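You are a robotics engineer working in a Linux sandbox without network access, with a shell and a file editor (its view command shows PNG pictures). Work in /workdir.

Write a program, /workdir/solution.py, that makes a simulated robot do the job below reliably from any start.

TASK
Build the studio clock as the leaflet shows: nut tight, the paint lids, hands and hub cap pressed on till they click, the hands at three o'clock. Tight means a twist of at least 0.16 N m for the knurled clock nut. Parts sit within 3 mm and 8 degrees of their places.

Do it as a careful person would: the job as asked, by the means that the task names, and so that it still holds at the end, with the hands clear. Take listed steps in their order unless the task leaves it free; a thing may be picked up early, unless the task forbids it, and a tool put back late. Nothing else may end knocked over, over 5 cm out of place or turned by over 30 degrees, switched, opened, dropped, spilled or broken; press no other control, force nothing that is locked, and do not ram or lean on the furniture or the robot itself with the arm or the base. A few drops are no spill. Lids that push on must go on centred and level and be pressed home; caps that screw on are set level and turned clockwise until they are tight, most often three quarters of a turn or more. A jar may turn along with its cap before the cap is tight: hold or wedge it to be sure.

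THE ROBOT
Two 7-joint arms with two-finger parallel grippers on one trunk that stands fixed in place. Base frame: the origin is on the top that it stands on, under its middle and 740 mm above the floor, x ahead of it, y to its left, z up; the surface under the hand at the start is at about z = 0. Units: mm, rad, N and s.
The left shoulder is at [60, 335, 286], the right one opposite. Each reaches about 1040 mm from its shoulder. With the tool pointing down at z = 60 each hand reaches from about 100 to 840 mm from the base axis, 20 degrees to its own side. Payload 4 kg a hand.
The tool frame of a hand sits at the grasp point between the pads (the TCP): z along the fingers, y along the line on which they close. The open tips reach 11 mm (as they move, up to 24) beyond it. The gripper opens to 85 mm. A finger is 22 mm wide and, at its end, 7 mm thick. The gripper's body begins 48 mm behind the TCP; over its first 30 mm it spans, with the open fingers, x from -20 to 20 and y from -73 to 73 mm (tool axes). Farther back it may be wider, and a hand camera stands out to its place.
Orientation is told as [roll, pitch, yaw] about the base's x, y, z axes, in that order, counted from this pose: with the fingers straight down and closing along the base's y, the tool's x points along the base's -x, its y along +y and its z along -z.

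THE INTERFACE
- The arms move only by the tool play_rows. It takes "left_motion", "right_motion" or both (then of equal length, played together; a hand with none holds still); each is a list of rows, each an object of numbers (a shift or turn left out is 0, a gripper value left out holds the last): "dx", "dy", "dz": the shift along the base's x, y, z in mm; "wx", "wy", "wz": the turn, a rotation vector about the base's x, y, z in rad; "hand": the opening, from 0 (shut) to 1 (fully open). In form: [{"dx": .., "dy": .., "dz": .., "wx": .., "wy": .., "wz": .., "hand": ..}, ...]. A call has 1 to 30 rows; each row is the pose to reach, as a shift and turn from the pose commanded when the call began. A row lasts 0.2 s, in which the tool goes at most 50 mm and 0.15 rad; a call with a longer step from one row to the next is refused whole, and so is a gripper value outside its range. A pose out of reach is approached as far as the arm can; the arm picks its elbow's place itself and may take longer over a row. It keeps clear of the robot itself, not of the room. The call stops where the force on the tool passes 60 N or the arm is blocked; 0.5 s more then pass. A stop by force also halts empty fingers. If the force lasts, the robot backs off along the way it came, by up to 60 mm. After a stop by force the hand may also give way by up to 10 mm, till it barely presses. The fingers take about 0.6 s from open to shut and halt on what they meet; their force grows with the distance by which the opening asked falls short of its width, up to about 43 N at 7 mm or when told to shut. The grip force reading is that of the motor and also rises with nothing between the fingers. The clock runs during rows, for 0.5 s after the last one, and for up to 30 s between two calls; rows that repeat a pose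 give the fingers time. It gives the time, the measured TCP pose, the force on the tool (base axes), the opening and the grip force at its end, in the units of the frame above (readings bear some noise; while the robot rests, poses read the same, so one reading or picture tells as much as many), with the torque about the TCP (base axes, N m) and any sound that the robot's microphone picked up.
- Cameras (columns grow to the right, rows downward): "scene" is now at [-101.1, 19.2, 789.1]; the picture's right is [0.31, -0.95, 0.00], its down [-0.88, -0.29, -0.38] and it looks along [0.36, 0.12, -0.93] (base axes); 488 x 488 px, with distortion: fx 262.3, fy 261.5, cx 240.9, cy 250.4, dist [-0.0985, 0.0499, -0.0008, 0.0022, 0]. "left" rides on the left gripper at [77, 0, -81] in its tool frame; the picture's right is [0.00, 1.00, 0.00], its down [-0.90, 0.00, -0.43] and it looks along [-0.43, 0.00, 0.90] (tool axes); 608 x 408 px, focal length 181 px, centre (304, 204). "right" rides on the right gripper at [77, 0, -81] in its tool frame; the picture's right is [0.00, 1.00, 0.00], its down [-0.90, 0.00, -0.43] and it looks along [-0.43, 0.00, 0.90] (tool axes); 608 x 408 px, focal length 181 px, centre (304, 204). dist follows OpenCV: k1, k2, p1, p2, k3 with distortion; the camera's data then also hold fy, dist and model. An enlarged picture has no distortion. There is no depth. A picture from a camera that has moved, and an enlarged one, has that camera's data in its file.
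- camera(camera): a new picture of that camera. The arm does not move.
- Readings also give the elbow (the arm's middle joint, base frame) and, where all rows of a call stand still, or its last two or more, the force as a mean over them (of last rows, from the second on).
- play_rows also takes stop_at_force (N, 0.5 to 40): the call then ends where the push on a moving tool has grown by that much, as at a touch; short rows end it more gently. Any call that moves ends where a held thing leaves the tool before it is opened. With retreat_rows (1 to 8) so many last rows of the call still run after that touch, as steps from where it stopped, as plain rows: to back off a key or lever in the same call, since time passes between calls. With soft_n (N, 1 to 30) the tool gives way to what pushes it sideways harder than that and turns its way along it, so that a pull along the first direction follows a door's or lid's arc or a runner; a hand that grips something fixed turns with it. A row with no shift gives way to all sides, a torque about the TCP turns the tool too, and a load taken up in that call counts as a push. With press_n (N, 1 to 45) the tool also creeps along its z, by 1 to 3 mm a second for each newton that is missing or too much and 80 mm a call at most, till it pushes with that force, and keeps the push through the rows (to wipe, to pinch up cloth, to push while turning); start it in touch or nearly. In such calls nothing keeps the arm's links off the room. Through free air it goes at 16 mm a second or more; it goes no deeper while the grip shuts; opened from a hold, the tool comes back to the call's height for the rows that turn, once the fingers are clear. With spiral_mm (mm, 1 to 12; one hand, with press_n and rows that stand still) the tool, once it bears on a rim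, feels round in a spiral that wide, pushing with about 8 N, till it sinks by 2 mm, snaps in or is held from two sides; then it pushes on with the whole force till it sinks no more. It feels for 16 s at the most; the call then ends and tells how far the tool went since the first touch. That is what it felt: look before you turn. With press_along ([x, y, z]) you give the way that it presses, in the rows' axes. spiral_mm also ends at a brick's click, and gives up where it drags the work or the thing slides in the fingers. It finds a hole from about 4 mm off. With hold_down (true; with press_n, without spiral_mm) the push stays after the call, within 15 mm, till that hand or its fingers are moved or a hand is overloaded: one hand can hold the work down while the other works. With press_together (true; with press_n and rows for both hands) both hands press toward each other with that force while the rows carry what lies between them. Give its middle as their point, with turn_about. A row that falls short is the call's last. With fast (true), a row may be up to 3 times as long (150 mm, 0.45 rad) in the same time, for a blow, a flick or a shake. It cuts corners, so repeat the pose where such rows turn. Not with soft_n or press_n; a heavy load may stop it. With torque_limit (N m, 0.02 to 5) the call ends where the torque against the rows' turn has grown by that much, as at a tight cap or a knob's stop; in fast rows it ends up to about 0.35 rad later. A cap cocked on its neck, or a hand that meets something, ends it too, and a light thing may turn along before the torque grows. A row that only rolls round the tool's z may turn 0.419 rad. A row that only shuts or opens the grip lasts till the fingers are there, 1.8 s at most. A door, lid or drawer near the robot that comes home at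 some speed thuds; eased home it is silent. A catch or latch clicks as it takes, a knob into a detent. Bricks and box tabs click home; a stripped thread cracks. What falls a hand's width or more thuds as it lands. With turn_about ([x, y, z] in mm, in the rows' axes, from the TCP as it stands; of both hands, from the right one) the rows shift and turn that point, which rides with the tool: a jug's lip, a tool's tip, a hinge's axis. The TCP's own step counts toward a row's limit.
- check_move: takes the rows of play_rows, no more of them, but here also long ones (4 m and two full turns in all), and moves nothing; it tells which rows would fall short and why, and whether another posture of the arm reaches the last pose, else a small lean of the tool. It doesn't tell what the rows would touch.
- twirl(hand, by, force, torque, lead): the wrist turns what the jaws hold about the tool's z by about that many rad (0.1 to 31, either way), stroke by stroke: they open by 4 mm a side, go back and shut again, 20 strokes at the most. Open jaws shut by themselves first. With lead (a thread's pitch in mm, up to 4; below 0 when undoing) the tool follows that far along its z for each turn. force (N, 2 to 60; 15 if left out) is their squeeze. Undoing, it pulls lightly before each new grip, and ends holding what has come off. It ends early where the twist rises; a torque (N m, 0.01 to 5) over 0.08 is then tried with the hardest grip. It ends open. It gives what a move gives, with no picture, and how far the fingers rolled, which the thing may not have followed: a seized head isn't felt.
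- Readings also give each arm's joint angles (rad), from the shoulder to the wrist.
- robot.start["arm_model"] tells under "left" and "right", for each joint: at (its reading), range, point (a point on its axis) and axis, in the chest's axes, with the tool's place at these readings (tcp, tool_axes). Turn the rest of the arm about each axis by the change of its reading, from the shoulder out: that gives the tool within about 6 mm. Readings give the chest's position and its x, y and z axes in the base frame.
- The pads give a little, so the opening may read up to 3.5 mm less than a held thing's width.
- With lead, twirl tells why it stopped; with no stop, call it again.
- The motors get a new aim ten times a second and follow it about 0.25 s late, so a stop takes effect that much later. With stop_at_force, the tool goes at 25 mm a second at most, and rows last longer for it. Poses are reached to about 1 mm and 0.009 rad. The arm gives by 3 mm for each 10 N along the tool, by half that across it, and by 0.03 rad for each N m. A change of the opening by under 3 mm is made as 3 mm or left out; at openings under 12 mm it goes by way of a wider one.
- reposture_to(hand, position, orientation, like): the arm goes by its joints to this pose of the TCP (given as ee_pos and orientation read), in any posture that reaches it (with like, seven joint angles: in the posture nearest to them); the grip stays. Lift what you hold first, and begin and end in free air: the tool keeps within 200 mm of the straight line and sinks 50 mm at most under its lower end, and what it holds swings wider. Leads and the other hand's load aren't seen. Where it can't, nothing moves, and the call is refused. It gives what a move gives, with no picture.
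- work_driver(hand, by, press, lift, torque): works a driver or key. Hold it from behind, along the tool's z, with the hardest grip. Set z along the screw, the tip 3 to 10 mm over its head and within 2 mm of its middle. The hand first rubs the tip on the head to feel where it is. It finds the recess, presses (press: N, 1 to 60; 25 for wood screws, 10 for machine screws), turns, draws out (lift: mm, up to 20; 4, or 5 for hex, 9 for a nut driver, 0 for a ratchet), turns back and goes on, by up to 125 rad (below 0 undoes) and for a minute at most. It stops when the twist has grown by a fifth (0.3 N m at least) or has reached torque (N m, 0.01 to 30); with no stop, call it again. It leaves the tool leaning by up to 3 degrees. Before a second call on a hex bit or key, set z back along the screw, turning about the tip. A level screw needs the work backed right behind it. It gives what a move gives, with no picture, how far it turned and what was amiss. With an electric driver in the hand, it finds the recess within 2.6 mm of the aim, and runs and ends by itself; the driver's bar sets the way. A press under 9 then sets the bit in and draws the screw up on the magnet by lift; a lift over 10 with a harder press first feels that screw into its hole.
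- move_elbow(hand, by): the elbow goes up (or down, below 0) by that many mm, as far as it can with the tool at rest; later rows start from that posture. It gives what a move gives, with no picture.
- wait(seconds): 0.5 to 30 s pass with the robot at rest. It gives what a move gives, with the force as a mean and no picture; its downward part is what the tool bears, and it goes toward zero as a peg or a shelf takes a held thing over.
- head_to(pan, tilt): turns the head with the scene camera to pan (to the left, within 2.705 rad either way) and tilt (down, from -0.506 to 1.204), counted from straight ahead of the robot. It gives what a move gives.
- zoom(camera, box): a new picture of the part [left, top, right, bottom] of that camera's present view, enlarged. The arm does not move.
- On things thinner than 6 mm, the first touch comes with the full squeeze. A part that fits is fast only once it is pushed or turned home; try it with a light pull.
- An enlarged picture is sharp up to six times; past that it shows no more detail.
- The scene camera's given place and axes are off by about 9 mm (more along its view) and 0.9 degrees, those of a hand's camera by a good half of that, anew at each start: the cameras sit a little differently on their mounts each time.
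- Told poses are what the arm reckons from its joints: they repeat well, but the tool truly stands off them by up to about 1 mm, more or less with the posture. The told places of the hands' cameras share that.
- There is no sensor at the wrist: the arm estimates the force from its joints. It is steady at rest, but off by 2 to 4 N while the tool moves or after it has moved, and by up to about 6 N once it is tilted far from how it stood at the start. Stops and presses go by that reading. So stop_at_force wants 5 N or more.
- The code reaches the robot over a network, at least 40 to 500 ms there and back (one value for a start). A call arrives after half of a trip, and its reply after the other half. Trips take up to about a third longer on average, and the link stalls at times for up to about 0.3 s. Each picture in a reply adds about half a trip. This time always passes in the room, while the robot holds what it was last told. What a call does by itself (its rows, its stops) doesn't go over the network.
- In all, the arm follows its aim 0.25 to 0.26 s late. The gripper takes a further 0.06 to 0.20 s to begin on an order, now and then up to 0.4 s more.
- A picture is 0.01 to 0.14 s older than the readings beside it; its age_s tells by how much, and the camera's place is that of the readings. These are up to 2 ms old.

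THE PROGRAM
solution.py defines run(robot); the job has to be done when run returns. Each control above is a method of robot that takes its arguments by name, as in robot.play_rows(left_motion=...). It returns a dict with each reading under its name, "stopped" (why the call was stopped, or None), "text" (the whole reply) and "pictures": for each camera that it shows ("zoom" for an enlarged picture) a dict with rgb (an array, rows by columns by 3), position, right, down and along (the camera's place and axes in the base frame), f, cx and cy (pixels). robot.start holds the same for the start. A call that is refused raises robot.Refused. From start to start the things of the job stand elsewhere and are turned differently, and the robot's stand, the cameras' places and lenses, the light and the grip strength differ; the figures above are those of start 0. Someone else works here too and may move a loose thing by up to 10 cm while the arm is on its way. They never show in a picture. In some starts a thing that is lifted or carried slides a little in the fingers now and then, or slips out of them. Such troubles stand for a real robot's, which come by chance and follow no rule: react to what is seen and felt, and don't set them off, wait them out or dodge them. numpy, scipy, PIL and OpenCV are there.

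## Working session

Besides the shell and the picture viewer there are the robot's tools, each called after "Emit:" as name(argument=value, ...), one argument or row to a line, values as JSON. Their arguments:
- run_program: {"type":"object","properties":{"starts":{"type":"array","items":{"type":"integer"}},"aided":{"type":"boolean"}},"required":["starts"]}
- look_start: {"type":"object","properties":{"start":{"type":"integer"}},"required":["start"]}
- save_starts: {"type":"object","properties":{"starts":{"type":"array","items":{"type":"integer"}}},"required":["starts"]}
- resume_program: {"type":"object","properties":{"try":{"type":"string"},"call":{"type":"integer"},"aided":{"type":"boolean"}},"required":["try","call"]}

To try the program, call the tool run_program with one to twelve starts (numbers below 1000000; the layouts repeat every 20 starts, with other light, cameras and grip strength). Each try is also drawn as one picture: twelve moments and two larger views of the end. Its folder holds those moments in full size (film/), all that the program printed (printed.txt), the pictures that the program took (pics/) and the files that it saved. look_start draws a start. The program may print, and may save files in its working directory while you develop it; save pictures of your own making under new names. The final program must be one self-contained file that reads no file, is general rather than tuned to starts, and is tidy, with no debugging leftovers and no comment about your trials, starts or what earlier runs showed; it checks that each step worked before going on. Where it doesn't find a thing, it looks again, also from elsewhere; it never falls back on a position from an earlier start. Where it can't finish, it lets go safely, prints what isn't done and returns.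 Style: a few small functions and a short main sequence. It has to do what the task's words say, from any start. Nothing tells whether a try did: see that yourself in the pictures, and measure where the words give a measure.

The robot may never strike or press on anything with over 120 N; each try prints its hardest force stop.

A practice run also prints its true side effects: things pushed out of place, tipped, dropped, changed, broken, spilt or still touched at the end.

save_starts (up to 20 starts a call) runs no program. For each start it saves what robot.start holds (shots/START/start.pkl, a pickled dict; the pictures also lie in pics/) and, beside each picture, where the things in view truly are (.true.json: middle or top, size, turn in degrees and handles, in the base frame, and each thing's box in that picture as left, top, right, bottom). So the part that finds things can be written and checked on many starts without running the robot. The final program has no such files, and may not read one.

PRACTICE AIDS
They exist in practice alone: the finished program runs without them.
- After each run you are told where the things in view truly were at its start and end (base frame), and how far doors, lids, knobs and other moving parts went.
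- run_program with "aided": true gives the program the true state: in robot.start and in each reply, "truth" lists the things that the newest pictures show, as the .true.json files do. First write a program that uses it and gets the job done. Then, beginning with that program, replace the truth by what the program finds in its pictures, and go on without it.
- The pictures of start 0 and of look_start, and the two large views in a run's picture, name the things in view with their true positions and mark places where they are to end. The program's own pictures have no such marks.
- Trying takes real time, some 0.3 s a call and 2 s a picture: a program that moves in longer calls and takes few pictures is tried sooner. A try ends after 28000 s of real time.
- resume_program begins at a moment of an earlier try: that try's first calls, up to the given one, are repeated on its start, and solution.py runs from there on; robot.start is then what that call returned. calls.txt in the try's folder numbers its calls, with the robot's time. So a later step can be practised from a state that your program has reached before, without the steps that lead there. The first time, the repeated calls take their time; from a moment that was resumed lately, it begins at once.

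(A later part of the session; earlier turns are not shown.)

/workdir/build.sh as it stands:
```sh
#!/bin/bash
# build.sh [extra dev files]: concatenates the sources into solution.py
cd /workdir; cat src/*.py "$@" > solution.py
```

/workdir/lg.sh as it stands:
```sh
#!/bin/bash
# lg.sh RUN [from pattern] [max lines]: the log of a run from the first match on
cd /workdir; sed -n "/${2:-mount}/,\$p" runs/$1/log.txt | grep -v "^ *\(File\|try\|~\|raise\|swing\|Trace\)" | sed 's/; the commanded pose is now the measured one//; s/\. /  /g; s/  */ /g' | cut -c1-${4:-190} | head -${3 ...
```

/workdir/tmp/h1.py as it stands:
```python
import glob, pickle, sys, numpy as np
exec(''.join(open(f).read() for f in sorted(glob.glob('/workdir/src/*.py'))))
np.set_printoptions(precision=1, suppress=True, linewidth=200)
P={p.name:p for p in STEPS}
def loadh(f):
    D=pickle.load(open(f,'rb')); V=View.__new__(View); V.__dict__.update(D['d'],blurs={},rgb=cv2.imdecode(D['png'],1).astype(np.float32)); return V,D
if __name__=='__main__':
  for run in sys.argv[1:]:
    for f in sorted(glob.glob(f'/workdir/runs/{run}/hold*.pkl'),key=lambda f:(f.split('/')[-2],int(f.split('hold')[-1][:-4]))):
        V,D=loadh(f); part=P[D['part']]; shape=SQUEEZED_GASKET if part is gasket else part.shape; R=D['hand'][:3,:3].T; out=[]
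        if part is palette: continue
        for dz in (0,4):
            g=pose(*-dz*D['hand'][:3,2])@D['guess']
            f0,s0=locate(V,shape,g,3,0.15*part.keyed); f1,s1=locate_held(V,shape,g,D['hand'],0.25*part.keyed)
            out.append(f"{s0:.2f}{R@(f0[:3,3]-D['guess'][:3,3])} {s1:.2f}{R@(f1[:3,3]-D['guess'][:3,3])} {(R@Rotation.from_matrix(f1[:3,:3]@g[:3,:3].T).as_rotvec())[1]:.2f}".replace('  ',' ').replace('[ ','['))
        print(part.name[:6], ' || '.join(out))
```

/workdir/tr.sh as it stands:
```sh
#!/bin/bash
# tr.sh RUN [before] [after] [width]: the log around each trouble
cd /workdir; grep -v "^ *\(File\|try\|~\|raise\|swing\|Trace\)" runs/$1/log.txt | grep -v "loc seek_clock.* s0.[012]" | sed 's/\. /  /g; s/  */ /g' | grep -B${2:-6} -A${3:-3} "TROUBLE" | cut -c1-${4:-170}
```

View /workdir/tmp/m.png

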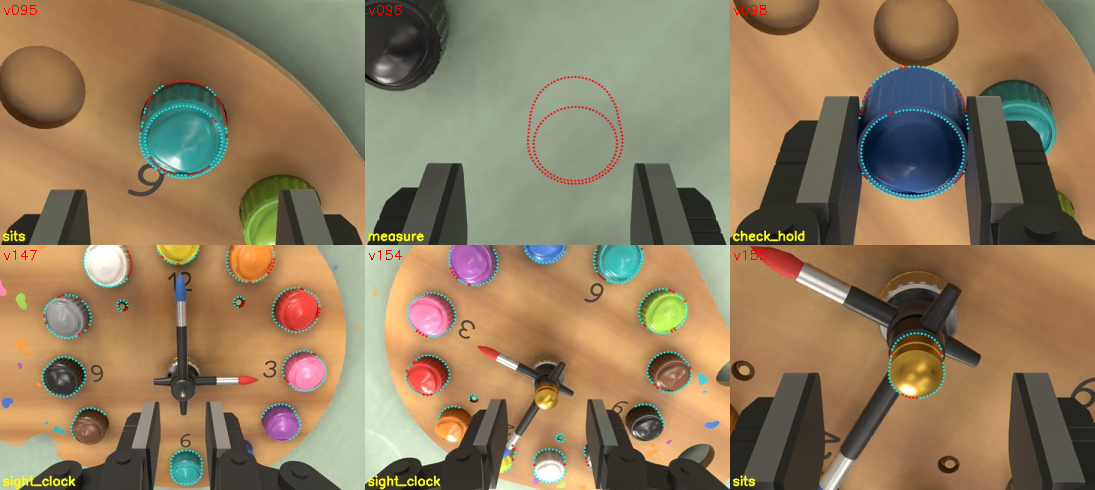

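```bash
cd /workdir && export OMP_NUM_THREADS=1 && ./build.sh dev/trace.py && python tmp/h1.py 045_start26
```

```text
moveme 0.47[2.4 0.2 0. ] 0.71[0.1 -0.  3.5] 0.03 || 0.36[3.5 0.1 -4. ] 0.71[0.1 -0.  3.5] 0.03
moveme 0.51[0.4 -0.1 -0. ] 0.64[0.1 -0.1 0. ] -0.02 || 0.48[3.8 -0.1 -4.2] 0.64[0.1 -0.1 0. ] -0.02
```

Emit:
run_program(
  starts=[41,43,46,47,48,49,50,51,53,56,57,59],
)

```text
start 41: the program ran to its end; ended at 1208 s after 677 calls; force stops 0; side effects: none; picture: runs/047_start41/film.png
truly, at the start (base frame, mm): clock back middle [228.0, 162.0, 15.0], turned -10.0 degrees; clock movement middle [531.0, -337.0, 31.0], turned 68.0 degrees; rubber gasket middle [228.0, -40.0, 17.0], turned -93.0 degrees; wooden palette middle [316.0, 457.0, 34.0], turned 12.0 degrees; brass washer middle [278.0, -42.0, 17.0], turned -93.0 degrees; knurled clock nut middle [327.0, -18.0, 13.0], turned -137.0 degrees; yellow paint lid middle [133.0, -38.0, 11.0], turned -134.0 degrees; orange paint lid middle [125.0, -282.0, 11.0], turned -86.0 degrees; red paint lid middle [328.0, -272.0, 11.0], turned -77.0 degrees; pink paint lid middle [364.0, -131.0, 11.0], turned -86.0 degrees; purple paint lid middle [275.0, -359.0, 11.0], turned -26.0 degrees; blue paint lid middle [325.0, -200.0, 11.0], turned 141.0 degrees; teal paint lid middle [248.0, -131.0, 11.0], turned -104.0 degrees; green paint lid middle [478.0, -155.0, 11.0], turned -84.0 degrees; brown paint lid middle [186.0, -275.0, 11.0], turned 160.0 degrees; black paint lid middle [371.0, -226.0, 11.0], turned -95.0 degrees
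truly, at the end (base frame, mm): clock back middle [228.0, 161.0, 15.0], turned -31.0 degrees; wooden palette middle [198.0, 178.0, 26.0], turned -31.0 degrees; yellow paint lid middle [270.0, 229.0, 36.0], turned -74.0 degrees; orange paint lid middle [299.0, 199.0, 36.0], turned -177.0 degrees; red paint lid middle [309.0, 159.0, 36.0], turned -78.0 degrees; pink paint lid middle [298.0, 119.0, 36.0], turned 4.0 degrees; purple paint lid middle [268.0, 90.0, 36.0], turned 18.0 degrees; blue paint lid middle [228.0, 80.0, 36.0], turned 170.0 degrees; teal paint lid middle [188.0, 91.0, 36.0], turned -119.0 degrees; green paint lid middle [159.0, 121.0, 36.0], turned -76.0 degrees; brown paint lid middle [186.0, -275.0, 11.0], turned 160.0 degrees; black paint lid middle [354.0, -285.0, 12.0], turned -165.0 degrees; grey paint lid middle [190.0, 230.0, 36.0], turned -173.0 degrees; white paint lid middle [230.0, 240.0, 36.0], turned -82.0 degrees; short clock hand middle [375.0, -38.0, 12.0], turned 73.0 degrees; long clock hand middle [420.0, -47.0, 12.0], turned 178.0 degrees
#108 gasket is not between fingers
#601 right arm  row 7 (right hand): held thing left tool; command
#643 black lid is not where it was
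#651 black lid is not where it was
#659 black lid is not where it was
#667 black lid is not where it was
#675 black lid is not where it was
Stopped: the black lid is not where it was. Not fitted: black lid, brown lid, hour hand, minute hand, hub cap
built 15 cpu 72

start 43: the program ran to its end; ended at 1164 s after 697 calls; force stops 0; side effects: none; picture: runs/047_start43/film.png
truly, at the start (base frame, mm): clock back middle [301.0, 399.0, 15.0], turned 156.0 degrees; clock movement middle [10.0, 132.0, 31.0], turned 55.0 degrees; rubber gasket middle [190.0, 190.0, 17.0], turned -90.0 degrees; wooden palette middle [197.0, 714.0, 34.0], turned 18.0 degrees; brass washer middle [240.0, 190.0, 17.0], turned -90.0 degrees; knurled clock nut middle [287.0, 190.0, 13.0], turned -90.0 degrees; yellow paint lid middle [186.0, 94.0, 11.0], turned -78.0 degrees; orange paint lid middle [78.0, 32.0, 11.0], turned -49.0 degrees; red paint lid middle [355.0, 10.0, 11.0], turned 81.0 degrees; pink paint lid middle [303.0, 108.0, 11.0], turned -90.0 degrees; purple paint lid middle [219.0, -32.0, 11.0], turned -10.0 degrees; blue paint lid middle [309.0, 57.0, 11.0], turned -53.0 degrees; teal paint lid middle [262.0, 102.0, 11.0], turned -97.0 degrees; green paint lid middle [345.0, 106.0, 11.0], turned -93.0 degrees; brown paint lid middle [153.0, 22.0, 11.0], turned -96.0 degrees; black paint lid middle [440.0, 51.0, 11.0], turned -116.0 degrees
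truly, at the end (base frame, mm): clock back middle [301.0, 397.0, 15.0], turned -70.0 degrees; wooden palette middle [288.0, 431.0, 26.0], turned -70.0 degrees; brass washer middle [300.0, 397.0, 31.0], turned -107.0 degrees; knurled clock nut middle [300.0, 397.0, 36.0], turned -125.0 degrees; yellow paint lid middle [375.0, 424.0, 36.0], turned -149.0 degrees; orange paint lid middle [379.0, 383.0, 36.0], turned -30.0 degrees; red paint lid middle [362.0, 346.0, 36.0], turned 101.0 degrees; pink paint lid middle [328.0, 322.0, 36.0], turned -101.0 degrees; purple paint lid middle [286.0, 318.0, 36.0], turned 40.0 degrees; blue paint lid middle [249.0, 335.0, 36.0], turned -48.0 degrees; teal paint lid middle [225.0, 369.0, 36.0], turned -46.0 degrees; green paint lid middle [221.0, 411.0, 36.0], turned -28.0 degrees; brown paint lid middle [239.0, 448.0, 36.0], turned -1.0 degrees; black paint lid middle [273.0, 472.0, 36.0], turned -96.0 degrees; grey paint lid middle [314.0, 476.0, 36.0], turned -118.0 degrees; white paint lid middle [351.0, 458.0, 36.0], turned -34.0 degrees
#527 white lid is not where it was
built 20 cpu 67

start 46: the program ran to its end; ended at 1306 s after 743 calls; force stops 0; side effects: none; picture: runs/047_start46/film.png
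truly, at the start (base frame, mm): clock back middle [241.0, 215.0, 15.0], turned -169.0 degrees; clock movement middle [629.0, -180.0, 31.0], turned -173.0 degrees; rubber gasket middle [171.0, 6.0, 17.0], turned -94.0 degrees; wooden palette middle [245.0, 517.0, 34.0], turned 1.0 degrees; knurled clock nut middle [210.0, 46.0, 13.0], turned -35.0 degrees; yellow paint lid middle [119.0, -18.0, 11.0], turned 101.0 degrees; orange paint lid middle [202.0, -282.0, 11.0], turned 112.0 degrees; red paint lid middle [247.0, -116.0, 11.0], turned -101.0 degrees; pink paint lid middle [356.0, -96.0, 11.0], turned -97.0 degrees; purple paint lid middle [193.0, -234.0, 11.0], turned -146.0 degrees; blue paint lid middle [360.0, -182.0, 11.0], turned 165.0 degrees; teal paint lid middle [309.0, -85.0, 11.0], turned -89.0 degrees; green paint lid middle [474.0, -101.0, 11.0], turned -67.0 degrees; brown paint lid middle [125.0, -121.0, 11.0], turned -125.0 degrees; black paint lid middle [418.0, -199.0, 11.0], turned 172.0 degrees; grey paint lid middle [442.0, -245.0, 11.0], turned -87.0 degrees
truly, at the end (base frame, mm): clock back middle [241.0, 216.0, 15.0], turned -112.0 degrees; clock movement middle [246.0, 213.0, 35.0], turned -113.0 degrees; wooden palette middle [254.0, 249.0, 26.0], turned -113.0 degrees; brass washer middle [241.0, 215.0, 31.0], turned 5.0 degrees; knurled clock nut middle [240.0, 215.0, 36.0], turned -41.0 degrees; yellow paint lid middle [314.0, 185.0, 36.0], turned 33.0 degrees; orange paint lid middle [289.0, 152.0, 36.0], turned -165.0 degrees; red paint lid middle [251.0, 136.0, 36.0], turned -93.0 degrees; pink paint lid middle [210.0, 141.0, 36.0], turned -59.0 degrees; purple paint lid middle [177.0, 167.0, 36.0], turned 162.0 degrees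; blue paint lid middle [161.0, 205.0, 36.0], turned -127.0 degrees; teal paint lid middle [167.0, 246.0, 36.0], turned -111.0 degrees; green paint lid middle [192.0, 279.0, 36.0], turned -134.0 degrees; brown paint lid middle [230.0, 295.0, 36.0], turned -177.0 degrees; black paint lid middle [271.0, 289.0, 36.0], turned -135.0 degrees; grey paint lid middle [304.0, 264.0, 36.0], turned -50.0 degrees
#88 right arm  row 2 (right hand): held thing left tool; command
#151 palette is not where it was
built 20 cpu 78

start 47: the program ran to its end; ended at 258 s after 127 calls; force stops 0; side effects: none; picture: runs/047_start47/film.png
truly, at the start (base frame, mm): clock back middle [268.0, 279.0, 15.0], turned -109.0 degrees; clock movement middle [507.0, -45.0, 31.0], turned 142.0 degrees; rubber gasket middle [132.0, 53.0, 17.0], turned -88.0 degrees; wooden palette middle [337.0, 547.0, 34.0], turned 1.0 degrees; knurled clock nut middle [184.0, 11.0, 13.0], turned 110.0 degrees; yellow paint lid middle [167.0, -40.0, 11.0], turned -164.0 degrees; orange paint lid middle [100.0, -83.0, 11.0], turned -95.0 degrees; red paint lid middle [430.0, -146.0, 11.0], turned 70.0 degrees; pink paint lid middle [486.0, 36.0, 11.0], turned -3.0 degrees; purple paint lid middle [338.0, -201.0, 11.0], turned 21.0 degrees; blue paint lid middle [351.0, -123.0, 11.0], turned -78.0 degrees; teal paint lid middle [226.0, -62.0, 11.0], turned -56.0 degrees; green paint lid middle [346.0, -53.0, 11.0], turned -104.0 degrees; brown paint lid middle [258.0, -126.0, 11.0], turned -4.0 degrees; black paint lid middle [431.0, -57.0, 11.0], turned -126.0 degrees; grey paint lid middle [317.0, -249.0, 11.0], turned -146.0 degrees
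truly, at the end (base frame, mm): clock back middle [268.0, 279.0, 15.0], turned -109.0 degrees; clock movement middle [273.0, 276.0, 35.0], turned -109.0 degrees; rubber gasket middle [132.0, 53.0, 17.0], turned -88.0 degrees; wooden palette middle [337.0, 547.0, 34.0], turned 1.0 degrees; brass washer middle [182.0, 54.0, 17.0], turned -88.0 degrees; knurled clock nut middle [184.0, 11.0, 13.0], turned 110.0 degrees; yellow paint lid middle [167.0, -40.0, 11.0], turned -164.0 degrees; orange paint lid middle [100.0, -83.0, 11.0], turned -95.0 degrees; red paint lid middle [430.0, -146.0, 11.0], turned 70.0 degrees; pink paint lid middle [486.0, 36.0, 11.0], turned -3.0 degrees; purple paint lid middle [338.0, -201.0, 11.0], turned 21.0 degrees; blue paint lid middle [351.0, -123.0, 11.0], turned -78.0 degrees; teal paint lid middle [226.0, -62.0, 11.0], turned -56.0 degrees; green paint lid middle [346.0, -53.0, 11.0], turned -104.0 degrees; brown paint lid middle [258.0, -126.0, 11.0], turned -4.0 degrees; black paint lid middle [431.0, -57.0, 11.0], turned -126.0 degrees
#113 no arm reaches movement
#116 no arm reaches movement
#119 no arm reaches movement
#122 no arm reaches movement
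#125 no arm reaches movement
Stopped: no arm reaches the movement. Not fitted: movement, gasket, palette, washer, nut, pink lid, red lid, orange lid, yellow lid, green lid, teal lid, blue lid, purple lid, white lid, grey lid, black lid, brown lid, hour hand, minute hand, hub cap
built 0 cpu 57

start 48: the program ran to its end; ended at 1177 s after 725 calls; force stops 0; side effects: none; picture: runs/047_start48/film.png
truly, at the start (base frame, mm): clock back middle [243.0, 162.0, 15.0], turned 27.0 degrees; clock movement middle [430.0, -307.0, 31.0], turned -45.0 degrees; rubber gasket middle [200.0, -55.0, 17.0], turned -90.0 degrees; wooden palette middle [319.0, 474.0, 34.0], turned -14.0 degrees; brass washer middle [250.0, -56.0, 17.0], turned -90.0 degrees; knurled clock nut middle [249.0, -95.0, 13.0], turned 59.0 degrees; yellow paint lid middle [187.0, -143.0, 11.0], turned -101.0 degrees; orange paint lid middle [70.0, -208.0, 11.0], turned -90.0 degrees; red paint lid middle [356.0, -283.0, 11.0], turned -83.0 degrees; pink paint lid middle [361.0, -154.0, 11.0], turned -101.0 degrees; purple paint lid middle [260.0, -233.0, 11.0], turned -95.0 degrees; blue paint lid middle [470.0, -184.0, 11.0], turned -65.0 degrees; teal paint lid middle [318.0, -142.0, 11.0], turned -98.0 degrees; green paint lid middle [420.0, -136.0, 11.0], turned -89.0 degrees; brown paint lid middle [204.0, -231.0, 11.0], turned 167.0 degrees; black paint lid middle [383.0, -230.0, 11.0], turned -80.0 degrees
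truly, at the end (base frame, mm): clock back middle [244.0, 162.0, 15.0], turned 34.0 degrees; wooden palette middle [214.0, 142.0, 26.0], turned 34.0 degrees; brass washer middle [244.0, 162.0, 31.0], turned -148.0 degrees; knurled clock nut middle [244.0, 162.0, 36.0], turned 41.0 degrees; yellow paint lid middle [199.0, 228.0, 36.0], turned -157.0 degrees; orange paint lid middle [239.0, 242.0, 36.0], turned -176.0 degrees; red paint lid middle [279.0, 234.0, 36.0], turned -80.0 degrees; pink paint lid middle [310.0, 207.0, 36.0], turned -64.0 degrees; purple paint lid middle [324.0, 167.0, 36.0], turned -32.0 degrees; blue paint lid middle [316.0, 127.0, 36.0], turned -46.0 degrees; teal paint lid middle [289.0, 96.0, 36.0], turned -155.0 degrees; green paint lid middle [249.0, 82.0, 36.0], turned -55.0 degrees; brown paint lid middle [209.0, 90.0, 36.0], turned -160.0 degrees; black paint lid middle [178.0, 117.0, 36.0], turned -31.0 degrees; grey paint lid middle [164.0, 157.0, 36.0], turned 6.0 degrees; white paint lid middle [172.0, 197.0, 36.0], turned 166.0 degrees
#363 pink lid is not where it was
built 20 cpu 65

start 49: the program ran to its end; ended at 1256 s after 708 calls; force stops 0; side effects: none; picture: runs/047_start49/film.png
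truly, at the start (base frame, mm): clock back middle [324.0, 221.0, 15.0], turned 158.0 degrees; clock movement middle [432.0, -325.0, 31.0], turned 74.0 degrees; rubber gasket middle [229.0, 17.0, 17.0], turned -89.0 degrees; wooden palette middle [317.0, 504.0, 34.0], turned -1.0 degrees; brass washer middle [279.0, 18.0, 17.0], turned -89.0 degrees; knurled clock nut middle [326.0, 19.0, 13.0], turned -89.0 degrees; yellow paint lid middle [178.0, 55.0, 11.0], turned -107.0 degrees; orange paint lid middle [195.0, -222.0, 11.0], turned -99.0 degrees; red paint lid middle [366.0, -220.0, 11.0], turned -63.0 degrees; pink paint lid middle [354.0, -79.0, 11.0], turned -80.0 degrees; purple paint lid middle [314.0, -252.0, 11.0], turned -113.0 degrees; blue paint lid middle [462.0, -67.0, 11.0], turned -92.0 degrees; teal paint lid middle [207.0, -96.0, 11.0], turned -94.0 degrees; green paint lid middle [411.0, -93.0, 11.0], turned -70.0 degrees; brown paint lid middle [146.0, -102.0, 11.0], turned 41.0 degrees; black paint lid middle [373.0, -136.0, 11.0], turned -81.0 degrees
truly, at the end (base frame, mm): clock back middle [324.0, 220.0, 15.0], turned 9.0 degrees; clock movement middle [323.0, 225.0, 35.0], turned 9.0 degrees; wooden palette middle [288.0, 214.0, 26.0], turned 9.0 degrees; brass washer middle [324.0, 220.0, 31.0], turned -142.0 degrees; knurled clock nut middle [324.0, 220.0, 36.0], turned -62.0 degrees; yellow paint lid middle [311.0, 299.0, 36.0], turned -97.0 degrees; orange paint lid middle [352.0, 294.0, 36.0], turned -74.0 degrees; red paint lid middle [385.0, 270.0, 36.0], turned -53.0 degrees; pink paint lid middle [402.0, 232.0, 36.0], turned -26.0 degrees; purple paint lid middle [398.0, 191.0, 36.0], turned -119.0 degrees; blue paint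 lid middle [374.0, 158.0, 36.0], turned -53.0 degrees; teal paint lid middle [336.0, 141.0, 36.0], turned -70.0 degrees; green paint lid middle [295.0, 145.0, 36.0], turned -107.0 degrees; brown paint lid middle [261.0, 169.0, 36.0], turned -11.0 degrees; black paint lid middle [245.0, 207.0, 36.0], turned -73.0 degrees; grey paint lid middle [249.0, 248.0, 36.0], turned 130.0 degrees
#533 white lid is not where it was
built 20 cpu 67

start 50: the program ran to its end; ended at 1273 s after 726 calls; force stops 0; side effects: clock movement is still touched; clock minute is still touched; picture: runs/047_start50/film.png
truly, at the start (base frame, mm): clock back middle [266.0, 307.0, 15.0], turned -82.0 degrees; clock movement middle [501.0, -125.0, 31.0], turned -172.0 degrees; rubber gasket middle [158.0, 125.0, 17.0], turned -90.0 degrees; wooden palette middle [286.0, 552.0, 34.0], turned 3.0 degrees; brass washer middle [208.0, 125.0, 17.0], turned -90.0 degrees; knurled clock nut middle [255.0, 124.0, 13.0], turned -90.0 degrees; yellow paint lid middle [102.0, 16.0, 11.0], turned 134.0 degrees; orange paint lid middle [122.0, -165.0, 11.0], turned 11.0 degrees; red paint lid middle [322.0, -182.0, 11.0], turned 153.0 degrees; pink paint lid middle [465.0, 94.0, 11.0], turned 120.0 degrees; purple paint lid middle [181.0, -129.0, 11.0], turned -34.0 degrees; blue paint lid middle [477.0, -38.0, 11.0], turned -103.0 degrees; teal paint lid middle [240.0, 14.0, 11.0], turned -89.0 degrees; green paint lid middle [343.0, -18.0, 11.0], turned -111.0 degrees; brown paint lid middle [166.0, -42.0, 11.0], turned 54.0 degrees; black paint lid middle [391.0, 19.0, 11.0], turned -121.0 degrees
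truly, at the end (base frame, mm): clock back middle [265.0, 303.0, 15.0], turned -152.0 degrees; clock movement middle [206.0, -727.0, 174.0], turned 115.0 degrees; wooden palette middle [226.0, -757.0, 162.0], turned 115.0 degrees; brass washer middle [212.0, -724.0, 170.0], turned 83.0 degrees; knurled clock nut middle [211.0, -725.0, 176.0], turned -178.0 degrees; yellow paint lid middle [139.0, -759.0, 174.0], turned 8.0 degrees; orange paint lid middle [132.0, -718.0, 177.0], turned 20.0 degrees; red paint lid middle [146.0, -679.0, 180.0], turned 58.0 degrees; pink paint lid middle [178.0, -653.0, 182.0], turned 69.0 degrees; purple paint lid middle [219.0, -646.0, 182.0], turned 6.0 degrees; blue paint lid middle [258.0, -660.0, 179.0], turned 147.0 degrees; teal paint lid middle [284.0, -692.0, 176.0], turned 160.0 degrees; green paint lid middle [291.0, -733.0, 172.0], turned 169.0 degrees; brown paint lid middle [276.0, -772.0, 169.0], turned 47.0 degrees; black paint lid middle [245.0, -798.0, 168.0], turned 173.0 degrees; grey paint lid middle [204.0, -805.0, 168.0], turned 152.0 degrees
#687 right arm was stopped: fell short
#697 clock is nowhere to be seen
#704 clock is nowhere to be seen
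#711 clock is nowhere to be seen
#718 clock is nowhere to be seen
#725 clock is nowhere to be seen
Stopped: the clock is nowhere to be seen. Not fitted: minute hand, hub cap
built 18 cpu 64

start 51: the program ran to its end; ended at 1117 s after 583 calls; force stops 0; side effects: none; picture: runs/047_start51/film.png
truly, at the start (base frame, mm): clock back middle [300.0, 218.0, 15.0], turned 170.0 degrees; clock movement middle [575.0, -75.0, 31.0], turned 148.0 degrees; rubber gasket middle [240.0, 40.0, 17.0], turned -90.0 degrees; wooden palette middle [252.0, 501.0, 34.0], turned 1.0 degrees; brass washer middle [290.0, 40.0, 17.0], turned -90.0 degrees; knurled clock nut middle [337.0, 8.0, 13.0], turned -114.0 degrees; yellow paint lid middle [115.0, 15.0, 11.0], turned 127.0 degrees; orange paint lid middle [267.0, -95.0, 11.0], turned -48.0 degrees; red paint lid middle [466.0, -105.0, 11.0], turned 123.0 degrees; pink paint lid middle [346.0, -52.0, 11.0], turned -86.0 degrees; purple paint lid middle [335.0, -199.0, 11.0], turned -116.0 degrees; blue paint lid middle [278.0, -153.0, 11.0], turned 89.0 degrees; teal paint lid middle [175.0, -34.0, 11.0], turned -120.0 degrees; green paint lid middle [462.0, -49.0, 11.0], turned 87.0 degrees; brown paint lid middle [192.0, -82.0, 11.0], turned -116.0 degrees; black paint lid middle [417.0, -130.0, 11.0], turned -100.0 degrees
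truly, at the end (base frame, mm): clock back middle [299.0, 220.0, 15.0], turned -133.0 degrees; clock movement middle [302.0, 216.0, 35.0], turned -133.0 degrees; wooden palette middle [322.0, 246.0, 26.0], turned -132.0 degrees; brass washer middle [298.0, 219.0, 31.0], turned 48.0 degrees; knurled clock nut middle [298.0, 220.0, 38.0], turned -176.0 degrees; yellow paint lid middle [357.0, 166.0, 36.0], turned 100.0 degrees; orange paint lid middle [323.0, 143.0, 36.0], turned -30.0 degrees; red paint lid middle [281.0, 141.0, 36.0], turned 126.0 degrees; pink paint lid middle [244.0, 160.0, 36.0], turned -172.0 degrees; purple paint lid middle [222.0, 194.0, 36.0], turned -113.0 degrees; blue paint lid middle [220.0, 236.0, 36.0], turned 74.0 degrees; teal paint lid middle [238.0, 273.0, 36.0], turned -132.0 degrees; green paint lid middle [273.0, 295.0, 36.0], turned 120.0 degrees; brown paint lid middle [314.0, 297.0, 35.0], turned -113.0 degrees; black paint lid middle [351.0, 279.0, 35.0], turned -98.0 degrees; grey paint lid middle [374.0, 244.0, 35.0], turned -163.0 degrees
built 20 cpu 64

start 53: the program ran to its end; ended at 906 s after 606 calls; force stops 0; side effects: none; picture: runs/047_start53/film.png
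truly, at the start (base frame, mm): clock back middle [249.0, 640.0, 15.0], turned 121.0 degrees; clock movement middle [560.0, 211.0, 31.0], turned 54.0 degrees; rubber gasket middle [240.0, 440.0, 17.0], turned -90.0 degrees; wooden palette middle [283.0, 969.0, 34.0], turned 17.0 degrees; brass washer middle [290.0, 440.0, 17.0], turned -90.0 degrees; knurled clock nut middle [341.0, 410.0, 13.0], turned -82.0 degrees; orange paint lid middle [164.0, 207.0, 11.0], turned 106.0 degrees; red paint lid middle [254.0, 182.0, 11.0], turned -168.0 degrees; pink paint lid middle [360.0, 357.0, 11.0], turned -96.0 degrees; purple paint lid middle [206.0, 269.0, 11.0], turned 118.0 degrees; blue paint lid middle [449.0, 291.0, 11.0], turned 102.0 degrees; teal paint lid middle [193.0, 361.0, 11.0], turned -119.0 degrees; green paint lid middle [408.0, 358.0, 11.0], turned -90.0 degrees; brown paint lid middle [158.0, 311.0, 11.0], turned 24.0 degrees; black paint lid middle [477.0, 344.0, 11.0], turned -78.0 degrees; grey paint lid middle [393.0, 299.0, 11.0], turned -60.0 degrees
truly, at the end (base frame, mm): clock movement middle [247.0, 643.0, 35.0], turned 28.0 degrees; wooden palette middle [218.0, 621.0, 26.0], turned 28.0 degrees; knurled clock nut middle [250.0, 639.0, 36.0], turned -24.0 degrees; yellow paint lid middle [212.0, 709.0, 36.0], turned -178.0 degrees; pink paint lid middle [320.0, 676.0, 36.0], turned -24.0 degrees; purple paint lid middle [206.0, 269.0, 11.0], turned 118.0 degrees; blue paint lid middle [318.0, 596.0, 36.0], turned 85.0 degrees; teal paint lid middle [287.0, 568.0, 36.0], turned -2.0 degrees; green paint lid middle [247.0, 558.0, 36.0], turned -107.0 degrees; brown paint lid middle [158.0, 311.0, 11.0], turned 24.0 degrees; black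 paint lid middle [477.0, 344.0, 11.0], turned -78.0 degrees; grey paint lid middle [393.0, 299.0, 11.0], turned -60.0 degrees; white paint lid middle [311.0, 264.0, 11.0], turned 43.0 degrees; short clock hand middle [385.0, 442.0, 12.0], turned -90.0 degrees; long clock hand middle [449.0, 421.0, 12.0], turned -174.0 degrees; black thumb nut middle [243.0, -625.0, 15.0], turned -90.0 degrees
#427 left arm was stopped: fell short
#430 left arm was stopped: fell short
#433 left arm was stopped: fell short
#479 no arm reaches purple lid
#504 no arm reaches purple lid
#529 no arm reaches purple lid
#554 no arm reaches purple lid
#579 no arm reaches purple lid
#604 no arm reaches purple lid
Stopped: no arm reaches the purple lid. Not fitted: purple lid, white lid, grey lid, black lid, brown lid, hour hand, minute hand, hub cap
built 12 cpu 46

start 56: the program ran to its end; ended at 852 s after 480 calls; force stops 1, the hardest at 80 N; side effects: none; picture: runs/047_start56/film.png
truly, at the start (base frame, mm): clock back middle [320.0, 275.0, 15.0], turned 160.0 degrees; clock movement middle [594.0, -90.0, 31.0], turned -40.0 degrees; rubber gasket middle [240.0, 40.0, 17.0], turned -90.0 degrees; wooden palette middle [247.0, 574.0, 34.0], turned -22.0 degrees; brass washer middle [290.0, 40.0, 17.0], turned -90.0 degrees; knurled clock nut middle [336.0, 51.0, 13.0], turned -37.0 degrees; yellow paint lid middle [210.0, -108.0, 11.0], turned -91.0 degrees; orange paint lid middle [105.0, -195.0, 11.0], turned 42.0 degrees; red paint lid middle [226.0, -195.0, 11.0], turned -119.0 degrees; pink paint lid middle [256.0, -65.0, 11.0], turned -102.0 degrees; purple paint lid middle [277.0, -182.0, 11.0], turned 168.0 degrees; blue paint lid middle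 [476.0, -111.0, 11.0], turned -98.0 degrees; teal paint lid middle [351.0, -80.0, 11.0], turned -93.0 degrees; green paint lid middle [434.0, -35.0, 11.0], turned -109.0 degrees; brown paint lid middle [71.0, -37.0, 11.0], turned -134.0 degrees; black paint lid middle [378.0, -171.0, 11.0], turned 119.0 degrees
truly, at the end (base frame, mm): clock back middle [320.0, 275.0, 15.0], turned -95.0 degrees; wooden palette middle [324.0, 312.0, 26.0], turned -96.0 degrees; knurled clock nut middle [320.0, 276.0, 37.0], turned -107.0 degrees; yellow paint lid middle [210.0, -108.0, 11.0], turned -91.0 degrees; orange paint lid middle [105.0, -195.0, 11.0], turned 42.0 degrees; red paint lid middle [226.0, -195.0, 11.0], turned -119.0 degrees; pink paint lid middle [287.0, 348.0, 35.0], turned -74.0 degrees; purple paint lid middle [277.0, -182.0, 11.0], turned 168.0 degrees; blue paint lid middle [476.0, -111.0, 11.0], turned -98.0 degrees; teal paint lid middle [351.0, -80.0, 11.0], turned -93.0 degrees; green paint lid middle [434.0, -35.0, 11.0], turned -109.0 degrees; brown paint lid middle [71.0, -37.0, 11.0], turned -134.0 degrees; black paint lid middle [378.0, -171.0, 11.0], turned 119.0 degrees; grey paint lid middle [523.0, -222.0, 11.0], turned 111.0 degrees; white paint lid middle [310.0, -36.0, 11.0], turned -90.0 degrees; short clock hand middle [385.0, 42.0, 12.0], turned -90.0 degrees
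#64 movement is not where it was
#395 pink lid does not go home
#433 pink lid is not where it was
#444 fingers found no room beside pink lid
#455 fingers found no room beside pink lid
#466 fingers found no room beside pink lid
#477 fingers found no room beside pink lid
Stopped: the fingers found no room beside the pink lid. Not fitted: pink lid, red lid, orange lid, yellow lid, green lid, teal lid, blue lid, purple lid, white lid, grey lid, black lid, brown lid, hour hand, minute hand, hub cap
built 5 cpu 63

start 57: the program ran to its end; ended at 1226 s after 681 calls; force stops 0; side effects: none; picture: runs/047_start57/film.png
truly, at the start (base frame, mm): clock back middle [359.0, 284.0, 15.0], turned -109.0 degrees; clock movement middle [497.0, -110.0, 31.0], turned 34.0 degrees; rubber gasket middle [214.0, 65.0, 17.0], turned -87.0 degrees; wooden palette middle [292.0, 563.0, 34.0], turned 1.0 degrees; brass washer middle [264.0, 68.0, 17.0], turned -87.0 degrees; knurled clock nut middle [321.0, 83.0, 13.0], turned -28.0 degrees; yellow paint lid middle [223.0, -30.0, 11.0], turned -103.0 degrees; orange paint lid middle [162.0, -129.0, 11.0], turned 114.0 degrees; red paint lid middle [355.0, -180.0, 11.0], turned 17.0 degrees; pink paint lid middle [353.0, -26.0, 11.0], turned -89.0 degrees; purple paint lid middle [323.0, -257.0, 11.0], turned 27.0 degrees; blue paint lid middle [340.0, -89.0, 11.0], turned -94.0 degrees; teal paint lid middle [310.0, -21.0, 11.0], turned -93.0 degrees; green paint lid middle [395.0, -42.0, 11.0], turned -72.0 degrees; brown paint lid middle [94.0, 61.0, 11.0], turned 21.0 degrees; black paint lid middle [420.0, -100.0, 11.0], turned -116.0 degrees
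truly, at the end (base frame, mm): wooden palette middle [321.0, 301.0, 26.0], turned -24.0 degrees; knurled clock nut middle [353.0, 286.0, 36.0], turned -97.0 degrees; yellow paint lid middle [387.0, 359.0, 36.0], turned -84.0 degrees; orange paint lid middle [419.0, 333.0, 36.0], turned 134.0 degrees; red paint lid middle [433.0, 294.0, 36.0], turned -8.0 degrees; pink paint lid middle [426.0, 253.0, 36.0], turned -54.0 degrees; purple paint lid middle [293.0, -245.0, 12.0], turned 70.0 degrees; blue paint lid middle [361.0, 206.0, 36.0], turned -90.0 degrees; teal paint lid middle [320.0, 213.0, 36.0], turned -87.0 degrees; green paint lid middle [288.0, 240.0, 36.0], turned -97.0 degrees; brown paint lid middle [94.0, 61.0, 11.0], turned 21.0 degrees; black paint lid middle [420.0, -100.0, 11.0], turned -116.0 degrees; grey paint lid middle [268.0, -193.0, 11.0], turned 72.0 degrees; white paint lid middle [254.0, -77.0, 11.0], turned -19.0 degrees; short clock hand middle [358.0, 75.0, 12.0], turned -87.0 degrees; long clock hand middle [405.0, 77.0, 12.0], turned -177.0 degrees
#66 right arm  row 4 (right hand): held thing left tool; command
#128 right arm was stopped: fell short
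#175 movement does not stay in its place
#607 left arm  row 5 (left hand): held thing left tool; commanded
#647 purple lid is not where it was
#655 purple lid is not where it was
#663 purple lid is not where it was
#671 purple lid is not where it was
#679 purple lid is not where it was
Stopped: the purple lid is not where it was. Not fitted: purple lid, white lid, grey lid, black lid, brown lid, hour hand, minute hand, hub cap
built 12 cpu 89

start 59: the program ran to its end; ended at 780 s after 446 calls; force stops 0; side effects: none; picture: runs/047_start59/film.png
truly, at the start (base frame, mm): clock back middle [267.0, 210.0, 15.0], turned 40.0 degrees; clock movement middle [431.0, -142.0, 31.0], turned -102.0 degrees; rubber gasket middle [153.0, -14.0, 17.0], turned -87.0 degrees; wooden palette middle [217.0, 524.0, 34.0], turned 5.0 degrees; knurled clock nut middle [250.0, -9.0, 13.0], turned -87.0 degrees; yellow paint lid middle [160.0, -101.0, 11.0], turned 69.0 degrees; orange paint lid middle [180.0, -261.0, 11.0], turned -130.0 degrees; red paint lid middle [303.0, -230.0, 11.0], turned 45.0 degrees; pink paint lid middle [304.0, -92.0, 11.0], turned -87.0 degrees; purple paint lid middle [330.0, -284.0, 11.0], turned 64.0 degrees; blue paint lid middle [173.0, -156.0, 11.0], turned -64.0 degrees; teal paint lid middle [260.0, -121.0, 11.0], turned -76.0 degrees; green paint lid middle [363.0, -97.0, 11.0], turned -93.0 degrees; brown paint lid middle [-29.0, -110.0, 11.0], turned 41.0 degrees; black paint lid middle [340.0, -163.0, 11.0], turned -97.0 degrees; grey paint lid middle [256.0, -336.0, 11.0], turned 151.0 degrees
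truly, at the end (base frame, mm): wooden palette middle [289.0, 241.0, 26.0], turned -118.0 degrees; knurled clock nut middle [272.0, 209.0, 36.0], turned -104.0 degrees; yellow paint lid middle [160.0, -101.0, 11.0], turned 69.0 degrees; orange paint lid middle [180.0, -261.0, 11.0], turned -130.0 degrees; red paint lid middle [303.0, -230.0, 11.0], turned 45.0 degrees; pink paint lid middle [273.0, -69.0, 12.0], turned -129.0 degrees; purple paint lid middle [330.0, -284.0, 11.0], turned 64.0 degrees; blue paint lid middle [173.0, -156.0, 11.0], turned -64.0 degrees; teal paint lid middle [260.0, -121.0, 11.0], turned -76.0 degrees; green paint lid middle [363.0, -97.0, 11.0], turned -93.0 degrees; brown paint lid middle [-29.0, -110.0, 11.0], turned 41.0 degrees; black paint lid middle [340.0, -163.0, 11.0], turned -97.0 degrees; grey paint lid middle [256.0, -336.0, 11.0], turned 151.0 degrees; white paint lid middle [215.0, -213.0, 11.0], turned -169.0 degrees; short clock hand middle [298.0, -5.0, 12.0], turned -87.0 degrees; long clock hand middle [345.0, -3.0, 12.0], turned -177.0 degrees
#88 right arm was stopped: fell short
#374 left arm  row 8 (left hand): held thing left tool; commanded
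#412 pink lid is not where it was
#420 pink lid is not where it was
#428 pink lid is not where it was
#436 pink lid is not where it was
#444 pink lid is not where it was
Stopped: the pink lid is not where it was. Not fitted: pink lid, red lid, orange lid, yellow lid, green lid, teal lid, blue lid, purple lid, white lid, grey lid, black lid, brown lid, hour hand, minute hand, hub cap
built 5 cpu 61
```

```bash
cd /workdir
echo == 47; ./lg.sh 047_start47 "insert" 14 150 | grep -v "loc seek_clock.* s0.[012]"; echo == 50;  ./tr.sh 047_start50 14 3 150 | head -20; echo == 51; ./lg.sh 047_start51 "insert .* nut" 26 130
```

```text
== 47
 insert right movement #68 t156
 lower 0.1 [269.1 278 4.4 -0.33 0 ] F[ 1.1 0.5 -0.6] o55.9 
 grip 64 -> [269.1 278 4.7 -0.33 0 ] F[0.6 0.2 0.4] o64.1 
 loc sight_clock v15 s1.00 [ 267.69 278.57 -0.1 -109.05 0.12] d [ 0.18 -0.22 -0.08] 0.1
 loc sits v16 s0.34 [ 269.6 277.24 3.9 -110.2 0 ] d [ 1.91 -1.33 0 ] -1.2
 sits False
 recover movement #74 t164
 look_for movement #75 t166
 find_clock #75 t166
 loc seek_clock v17 s1.00 [ 269.68 277.29 0.21 -109.41 0 ] d [ 1.99 -1.29 0.31] -0.4
 loc seek_clock v18 s0.99 [ 269.51 277.31 0.1 -109.31 0 ] d [0.28 2.19 0.1 ] -109.3
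 seek_clock True [ 269.68 277.29 0.21 -109.41 0 ]
== 50
 lower 0.3 [265.95 303.27 55.96 -1.09 -0 ] F[-4.2 1.1 1.1] o14.4 
 press 17 None [266.26 303.99 54.23 -1.09 -0.01] F[-3.2 -1.7 15.3] o14.4 
 press 25 None [266.09 304.01 52.17 -1.09 -0.01] F[-3.8 -0.4 23.5] o14.4 
 press 1.5 None [265.99 303.25 52.62 -1.09 -0.02] F[-1.6 1.7 2.6] o14.4 
 grip 22 -> [264.7 302.75 50.02 -1.09 -0.02] F[ 0.4 1.7 -1.2] o22.3 
 move fell short [264.63 302.64 88.15 -1.09 -0.01] F[-1.3 0.5 -0.9] o22.3 q[ 1.06 1.13 -0.68 0.75 0.61 1.42 0.55]
 tamp minute hand #679 t1185
 stance_over right [266.07 304.04 82 -1.1 0 ]
 loc sight_clock v151 s0.89 [ 266.36 303.63 0.37 -152.27 0.07] d [ 0.28 -0.64 0.27] 0.5
 lower -0.6 [266.49 303.19 65.78 -1.1 -0 ] F[-0.6 1 0.8] o6.8 
 press 22 None [265.76 304.47 59.63 -1.1 0.01] F[-1.8 -1 21.9] o3.2 heard: snap
 press 1.5 None [265.68 304.24 59.78 -1.1 -0 ] F[-2 0.4 2.5] o3.2 
 move fell short [265.26 301.54 77.52 -1.09 -0.01] F[-0.8 2 -7.4] o3.2 q[ 1.05 1.13 -0.66 0.77 0.6 1.39 0.54]
 move fell short [267.36 304.59 85.16 -1.09 0 ] F[-1.6 2.1 -5.9] o3.2 q[ 1.05 1.12 -0.66 0.77 0.6 1.39 0.54]
 !! TROUBLE the right arm was stopped: fell short
 recover minute hand #687 t1198
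 look_for minute hand #688 t1199
 find_clock #688 t1199
 seek_clock False [ 266.36 303.63 0.37 -152.27 0 ]
 seek_clock False [ 266.36 303.63 0.37 -152.27 0 ]
== 51
 insert left nut #184 t383
 lower 0.2 [298.5 220.03 38.18 2.41 0 ] F[ 1.6 -1.3 0.5] o21.2 
 press 6 None [298.5 220.03 38.08 2.41 0 ] F[ 1 -0.8 6.4] o21.2 
 grip 29 -> [298.35 219.75 36.48 0 0 ] F[ 0.2 -1.4 0.2] o29.2 
 stance_over left [298.55 219.72 82 0 0 ]
 loc sight_clock v53 s1.00 [ 297.79 219.51 -0.03 -132.41 0.28] d [-0.58 0.38 1.03] 0.0
 lower -0.6 [298.2 220.52 33.45 4.72 0.01] F[ 0.9 -1.3 -0.3] o29.2 
 grip 0 -> [298.65 220.62 33.45 4.72 0.01] F[ 2.7 -0.7 0.1] o20.8 
 grip 29 -> [297.58 220.3 33.69 0 0 ] F[ 1.2 -1 0.6] o28.8 
 lower -0.4 [297.6 220.12 33.65 4.71 0.01] F[ 0.6 -1.4 -0.4] o28.8 
 grip 0 -> [297.9 220.22 33.75 4.71 0.01] F[ 0.3 -1.3 -0.6] o20.8 
 grip 29 -> [298.53 219.85 34.07 0 0 ] F[ 1.2 -1.8 1.1] o28.8 
 lower 0.0 [298.35 219.82 34.05 4.72 0.01] F[ 0.8 -1.3 -0.7] o28.8 
 grip 0 -> [298.35 219.82 34.05 4.72 0.01] F[ 0.8 -1.2 -0.7] o20.8 
 grip 29 -> [297.7 219.98 33.56 0.01 0 ] F[ 1.1 -2.2 -0.5] o29.2 
 lower 0.1 [297.55 220.57 34.07 4.72 0 ] F[ 1.6 -1.1 -0.7] o29.2 
 grip 0 -> [297.35 220.57 34.07 4.72 0 ] F[ 1.2 -1.3 0.1] o20.8 
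 grip 29 -> [298.2 220.2 33.7 0 0 ] F[ 1.2 -1.7 0.5] o29.2 
 lower 0.1 [297.95 220.2 34.1 4.71 0 ] F[ 0.3 -1.4 0.5] o29.2 
 grip 0 -> [298.37 220.2 34.2 4.71 0 ] F[ 1.9 -1.8 0.2] o20.8 
 grip 29 -> [297.95 220.4 33.58 0 0 ] F[ 0.5 -1 -0.2] o29.2 
 lower 0.1 [297.95 220.45 34.08 4.71 0 ] F[ 0.8 -0.5 0.4] o29.2 
 grip 0 -> [297.95 220.45 34.08 4.71 0 ] F[ 0.8 -0.6 0.5] o20.8 
 twist 0.26 wound 23.6
 grip 29 -> [297.97 220.36 34.08 4.37 0 ] F[ 0.4 -1.9 -0.2] o29.2 
 loc seek_clock v54 s1.00 [ 298.13 221.24 -0.75 -132.43 0 ] d [ 0.33 1.73 -0.72] -0.0
```

```bash
cd /workdir && echo == 53;  ./tr.sh 047_start53 4 0 260 | head -32; echo == 56; ./lg.sh 047_start56 "insert .* nut" 60 130 | grep -v "^ grip\|^ lower -\?0.. .* o29\|loc seek_clock.* s0.[012]"
```

```text
== 53
 mount blue lid #425 t652
 bring blue lid #425 t652
 choose 0.1 left [449.31 288.2 9.51 3.93 0 ] [318.14 596.45 33.13 3.63 0 ] spare None
 move fell short [306.37 509.53 89.43 3.23 0.38] F[ 1.7 -0.3 -1.7] o84.8 left hand out of reach, approached as far as the arm can: row 5 (row 5: joint 4 at its end (1 is at the shoulder); short by 28.0 mm and 0.07 rad) q[-1.51 0.3 -0.67 2.52 -0.69 0.14 1.47]
 !! TROUBLE the left arm was stopped: fell short
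 recover blue lid #427 t656
 bring blue lid #428 t657
 choose 0.1 left [449.31 288.2 9.51 3.93 0 ] [318.14 596.45 33.13 3.63 0 ] spare None
 move fell short [305.99 509.91 89.92 3.23 0.39] F[-0.2 -1.2 -0.2] o84.8 left hand out of reach, approached as far as the arm can: row 3 (row 3: joint 4 at its end (1 is at the shoulder); short by 25.0 mm and 0.07 rad) q[-1.59 0.32 -0.78 2.53 -0.41 0.11 1.18]
 !! TROUBLE the left arm was stopped: fell short
 recover blue lid #430 t659
 bring blue lid #431 t659
 choose 0.1 left [449.31 288.2 9.51 3.93 0 ] [318.14 596.45 33.13 3.63 0 ] spare None
 move fell short [313.96 487.53 91.29 3.29 0.35] F[ 1.2 -2 -0.8] o84.8 left hand out of reach, approached as far as the arm can: row 4 (row 4: joint 4 at its end (1 is at the shoulder); short by 26.0 mm and 0.07 rad) q[-1.79 0.72 -1.5 2.53 1.39 0.63 -0.93]
 !! TROUBLE the left arm was stopped: fell short
--
 reaches NO left hand would fall short: row 3, 10, 11, 12, 13 (row 3: joint 4 at its end (1 is at the shoulder); short by 11.0 mm and 0.0 rad; another posture of the arm reaches the last pose)
 reaches NO left hand would fall short: row 3, 10, 11, 12, 13 (row 3: joint 4 at its end (1 is at the shoulder); short by 21.0 mm and 0.0 rad; another posture of the arm reaches the last pose)
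 reaches NO right hand would fall short: row 17, 18, 19, 20 (row 17: joint 4 at its end (1 is at the shoulder); short by 66.0 mm and 0.035 rad; no clear posture reaches the last pose from here)
 reaches NO right hand would fall short: row 17, 18, 19, 20 (row 17: joint 4 at its end (1 is at the shoulder); short by 66.0 mm and 0.105 rad; no clear posture reaches the last pose from here)
 !! TROUBLE no arm reaches the purple lid
--
 reaches NO left hand would fall short: row 10, 11, 12, 13 (row 10: joint 6, 7 at its end (1 is at the shoulder); short by 22.0 mm and 1.868 rad; another posture of the arm reaches the last pose)
 reaches NO left hand would fall short: row 3, 10, 11, 12, 13 (row 3: joint 4 at its end (1 is at the shoulder); short by 18.0 mm and 0.0 rad; another posture of the arm reaches the last pose)
 reaches NO right hand would fall short: row 17, 18, 19, 20 (row 17: joint 4 at its end (1 is at the shoulder); short by 66.0 mm and 0.035 rad; no clear posture reaches the last pose from here)
 reaches NO right hand would fall short: row 17, 18, 19, 20 (row 17: joint 4 at its end (1 is at the shoulder); short by 67.0 mm and 0.105 rad; no clear posture reaches the last pose from here)
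 !! TROUBLE no arm reaches the purple lid
--
 reaches NO left hand would fall short: row 10, 11, 12, 13 (row 10: joint 6, 7 at its end (1 is at the shoulder); short by 22.0 mm and 1.868 rad; another posture of the arm reaches the last pose)
 reaches NO left hand would fall short: row 3, 10, 11, 12, 13 (row 3: joint 4 at its end (1 is at the shoulder); short by 20.0 mm and 0.0 rad; another posture of the arm reaches the last pose)
 reaches NO right hand would fall short: row 17, 18, 19, 20 (row 17: joint 4 at its end (1 is at the shoulder); short by 66.0 mm and 0.035 rad; no clear posture reaches the last pose from here)
 reaches NO right hand would fall short: row 17, 18, 19, 20 (row 17: joint 4 at its end (1 is at the shoulder); short by 67.0 mm and 0.105 rad; no clear posture reaches the last pose from here)
== 56
 insert left nut #217 t439
 lower -0.2 [319.86 275.73 38.18 2.48 -0 ] F[0.6 0.2 0.6] o22.4 
 press 6 None [319.89 275.77 38.18 2.48 -0 ] F[0.1 0.5 4.7] o22.4 
 stance_over left [319.54 276 82 0.23 0 ]
 loc sight_clock v56 s1.00 [319.86 276.06 -0.41 -82.76 0.23] d [0.29 0.25 0.63] -0.3
 twist 0.10 wound 24.0
 twist 0.01 wound 25.9
 twist 0.12 wound 29.1
 twist 0.18 wound 35.1
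 twist 0.26 wound 35.5
 loc seek_clock v57 s0.95 [319.93 276.93 -0.74 -95.47 0 ] d [ 0.07 0.87 -0.33] -12.7
 loc seek_clock v59 s0.30 [345.84 124.6 -0.08 -65.23 0 ] d [11.11 -5.11 -0.08] 4.8
 seek_clock True [319.93 276.93 -0.74 114.53 0 ]
 loc sight_clock v60 s0.96 [319.47 277.04 -0.09 114.56 0.03] d [-0.46 0.11 0.65] 0.0
 loc sits v61 s0.86 [319.41 276.52 30.61 114.56 0 ] d [-0.15 -0.35 0 ] 0.0
 sits True
 mount pink lid #364 t661
 bring pink lid #364 t661
 choose 0.6 left [255.47 -64.69 10.32 2.36 -0.1 ] [285.94 349.9 33.11 2.78 -0.1 ] spare None
 refind True 0.81 [256.03 -64.06 -0.27 0 0 ]
 choose 0.5 left [255.83 -63.86 8.73 2.36 -0.1 ] [285.94 349.9 33.11 2.78 -0.1 ] spare None
 take pink lid #368 t668
 loc measure v62 s0.82 [256.01 -64.6 0.09 0 0 ] d [-0.03 -0.54 0.36] 0.0
 crossing [255.9 -64.21 -0.51]
 lower -0.4 [256.05 -64.63 8.11 2.35 -0.1 ] F[ 0.3 -0.3 0.9] o35.5 
 hover left pink lid #373 t676
 loc check_hold v63 s0.71 [286.96 349.74 76.39 24.28 0.16] d [ 0.7 -0.06 0 ] 0.0
 held v64 s0.74 [ 0.01 -0.16 0.73] [-0 -0.01 -0 ]
 loc sight_clock v65 s0.94 [320.07 277.33 -0.13 114.56 0.04] d [ 0.6 0.29 -0.04] 0.0
 insert left pink lid #376 t681
 lower 0.1 [286.54 349.78 35.03 2.77 -0.1 ] F[ 0.2 -1.9 0.8] o23.7 
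 press 17 None [286.78 349.88 33.11 2.77 -0.1 ] F[-0.9 -1.5 16.1] o23.7 
 press 25 None [286.89 349.8 33.01 2.77 -0.1 ] F[-1.6 -1.4 25.3] o23.7 
```

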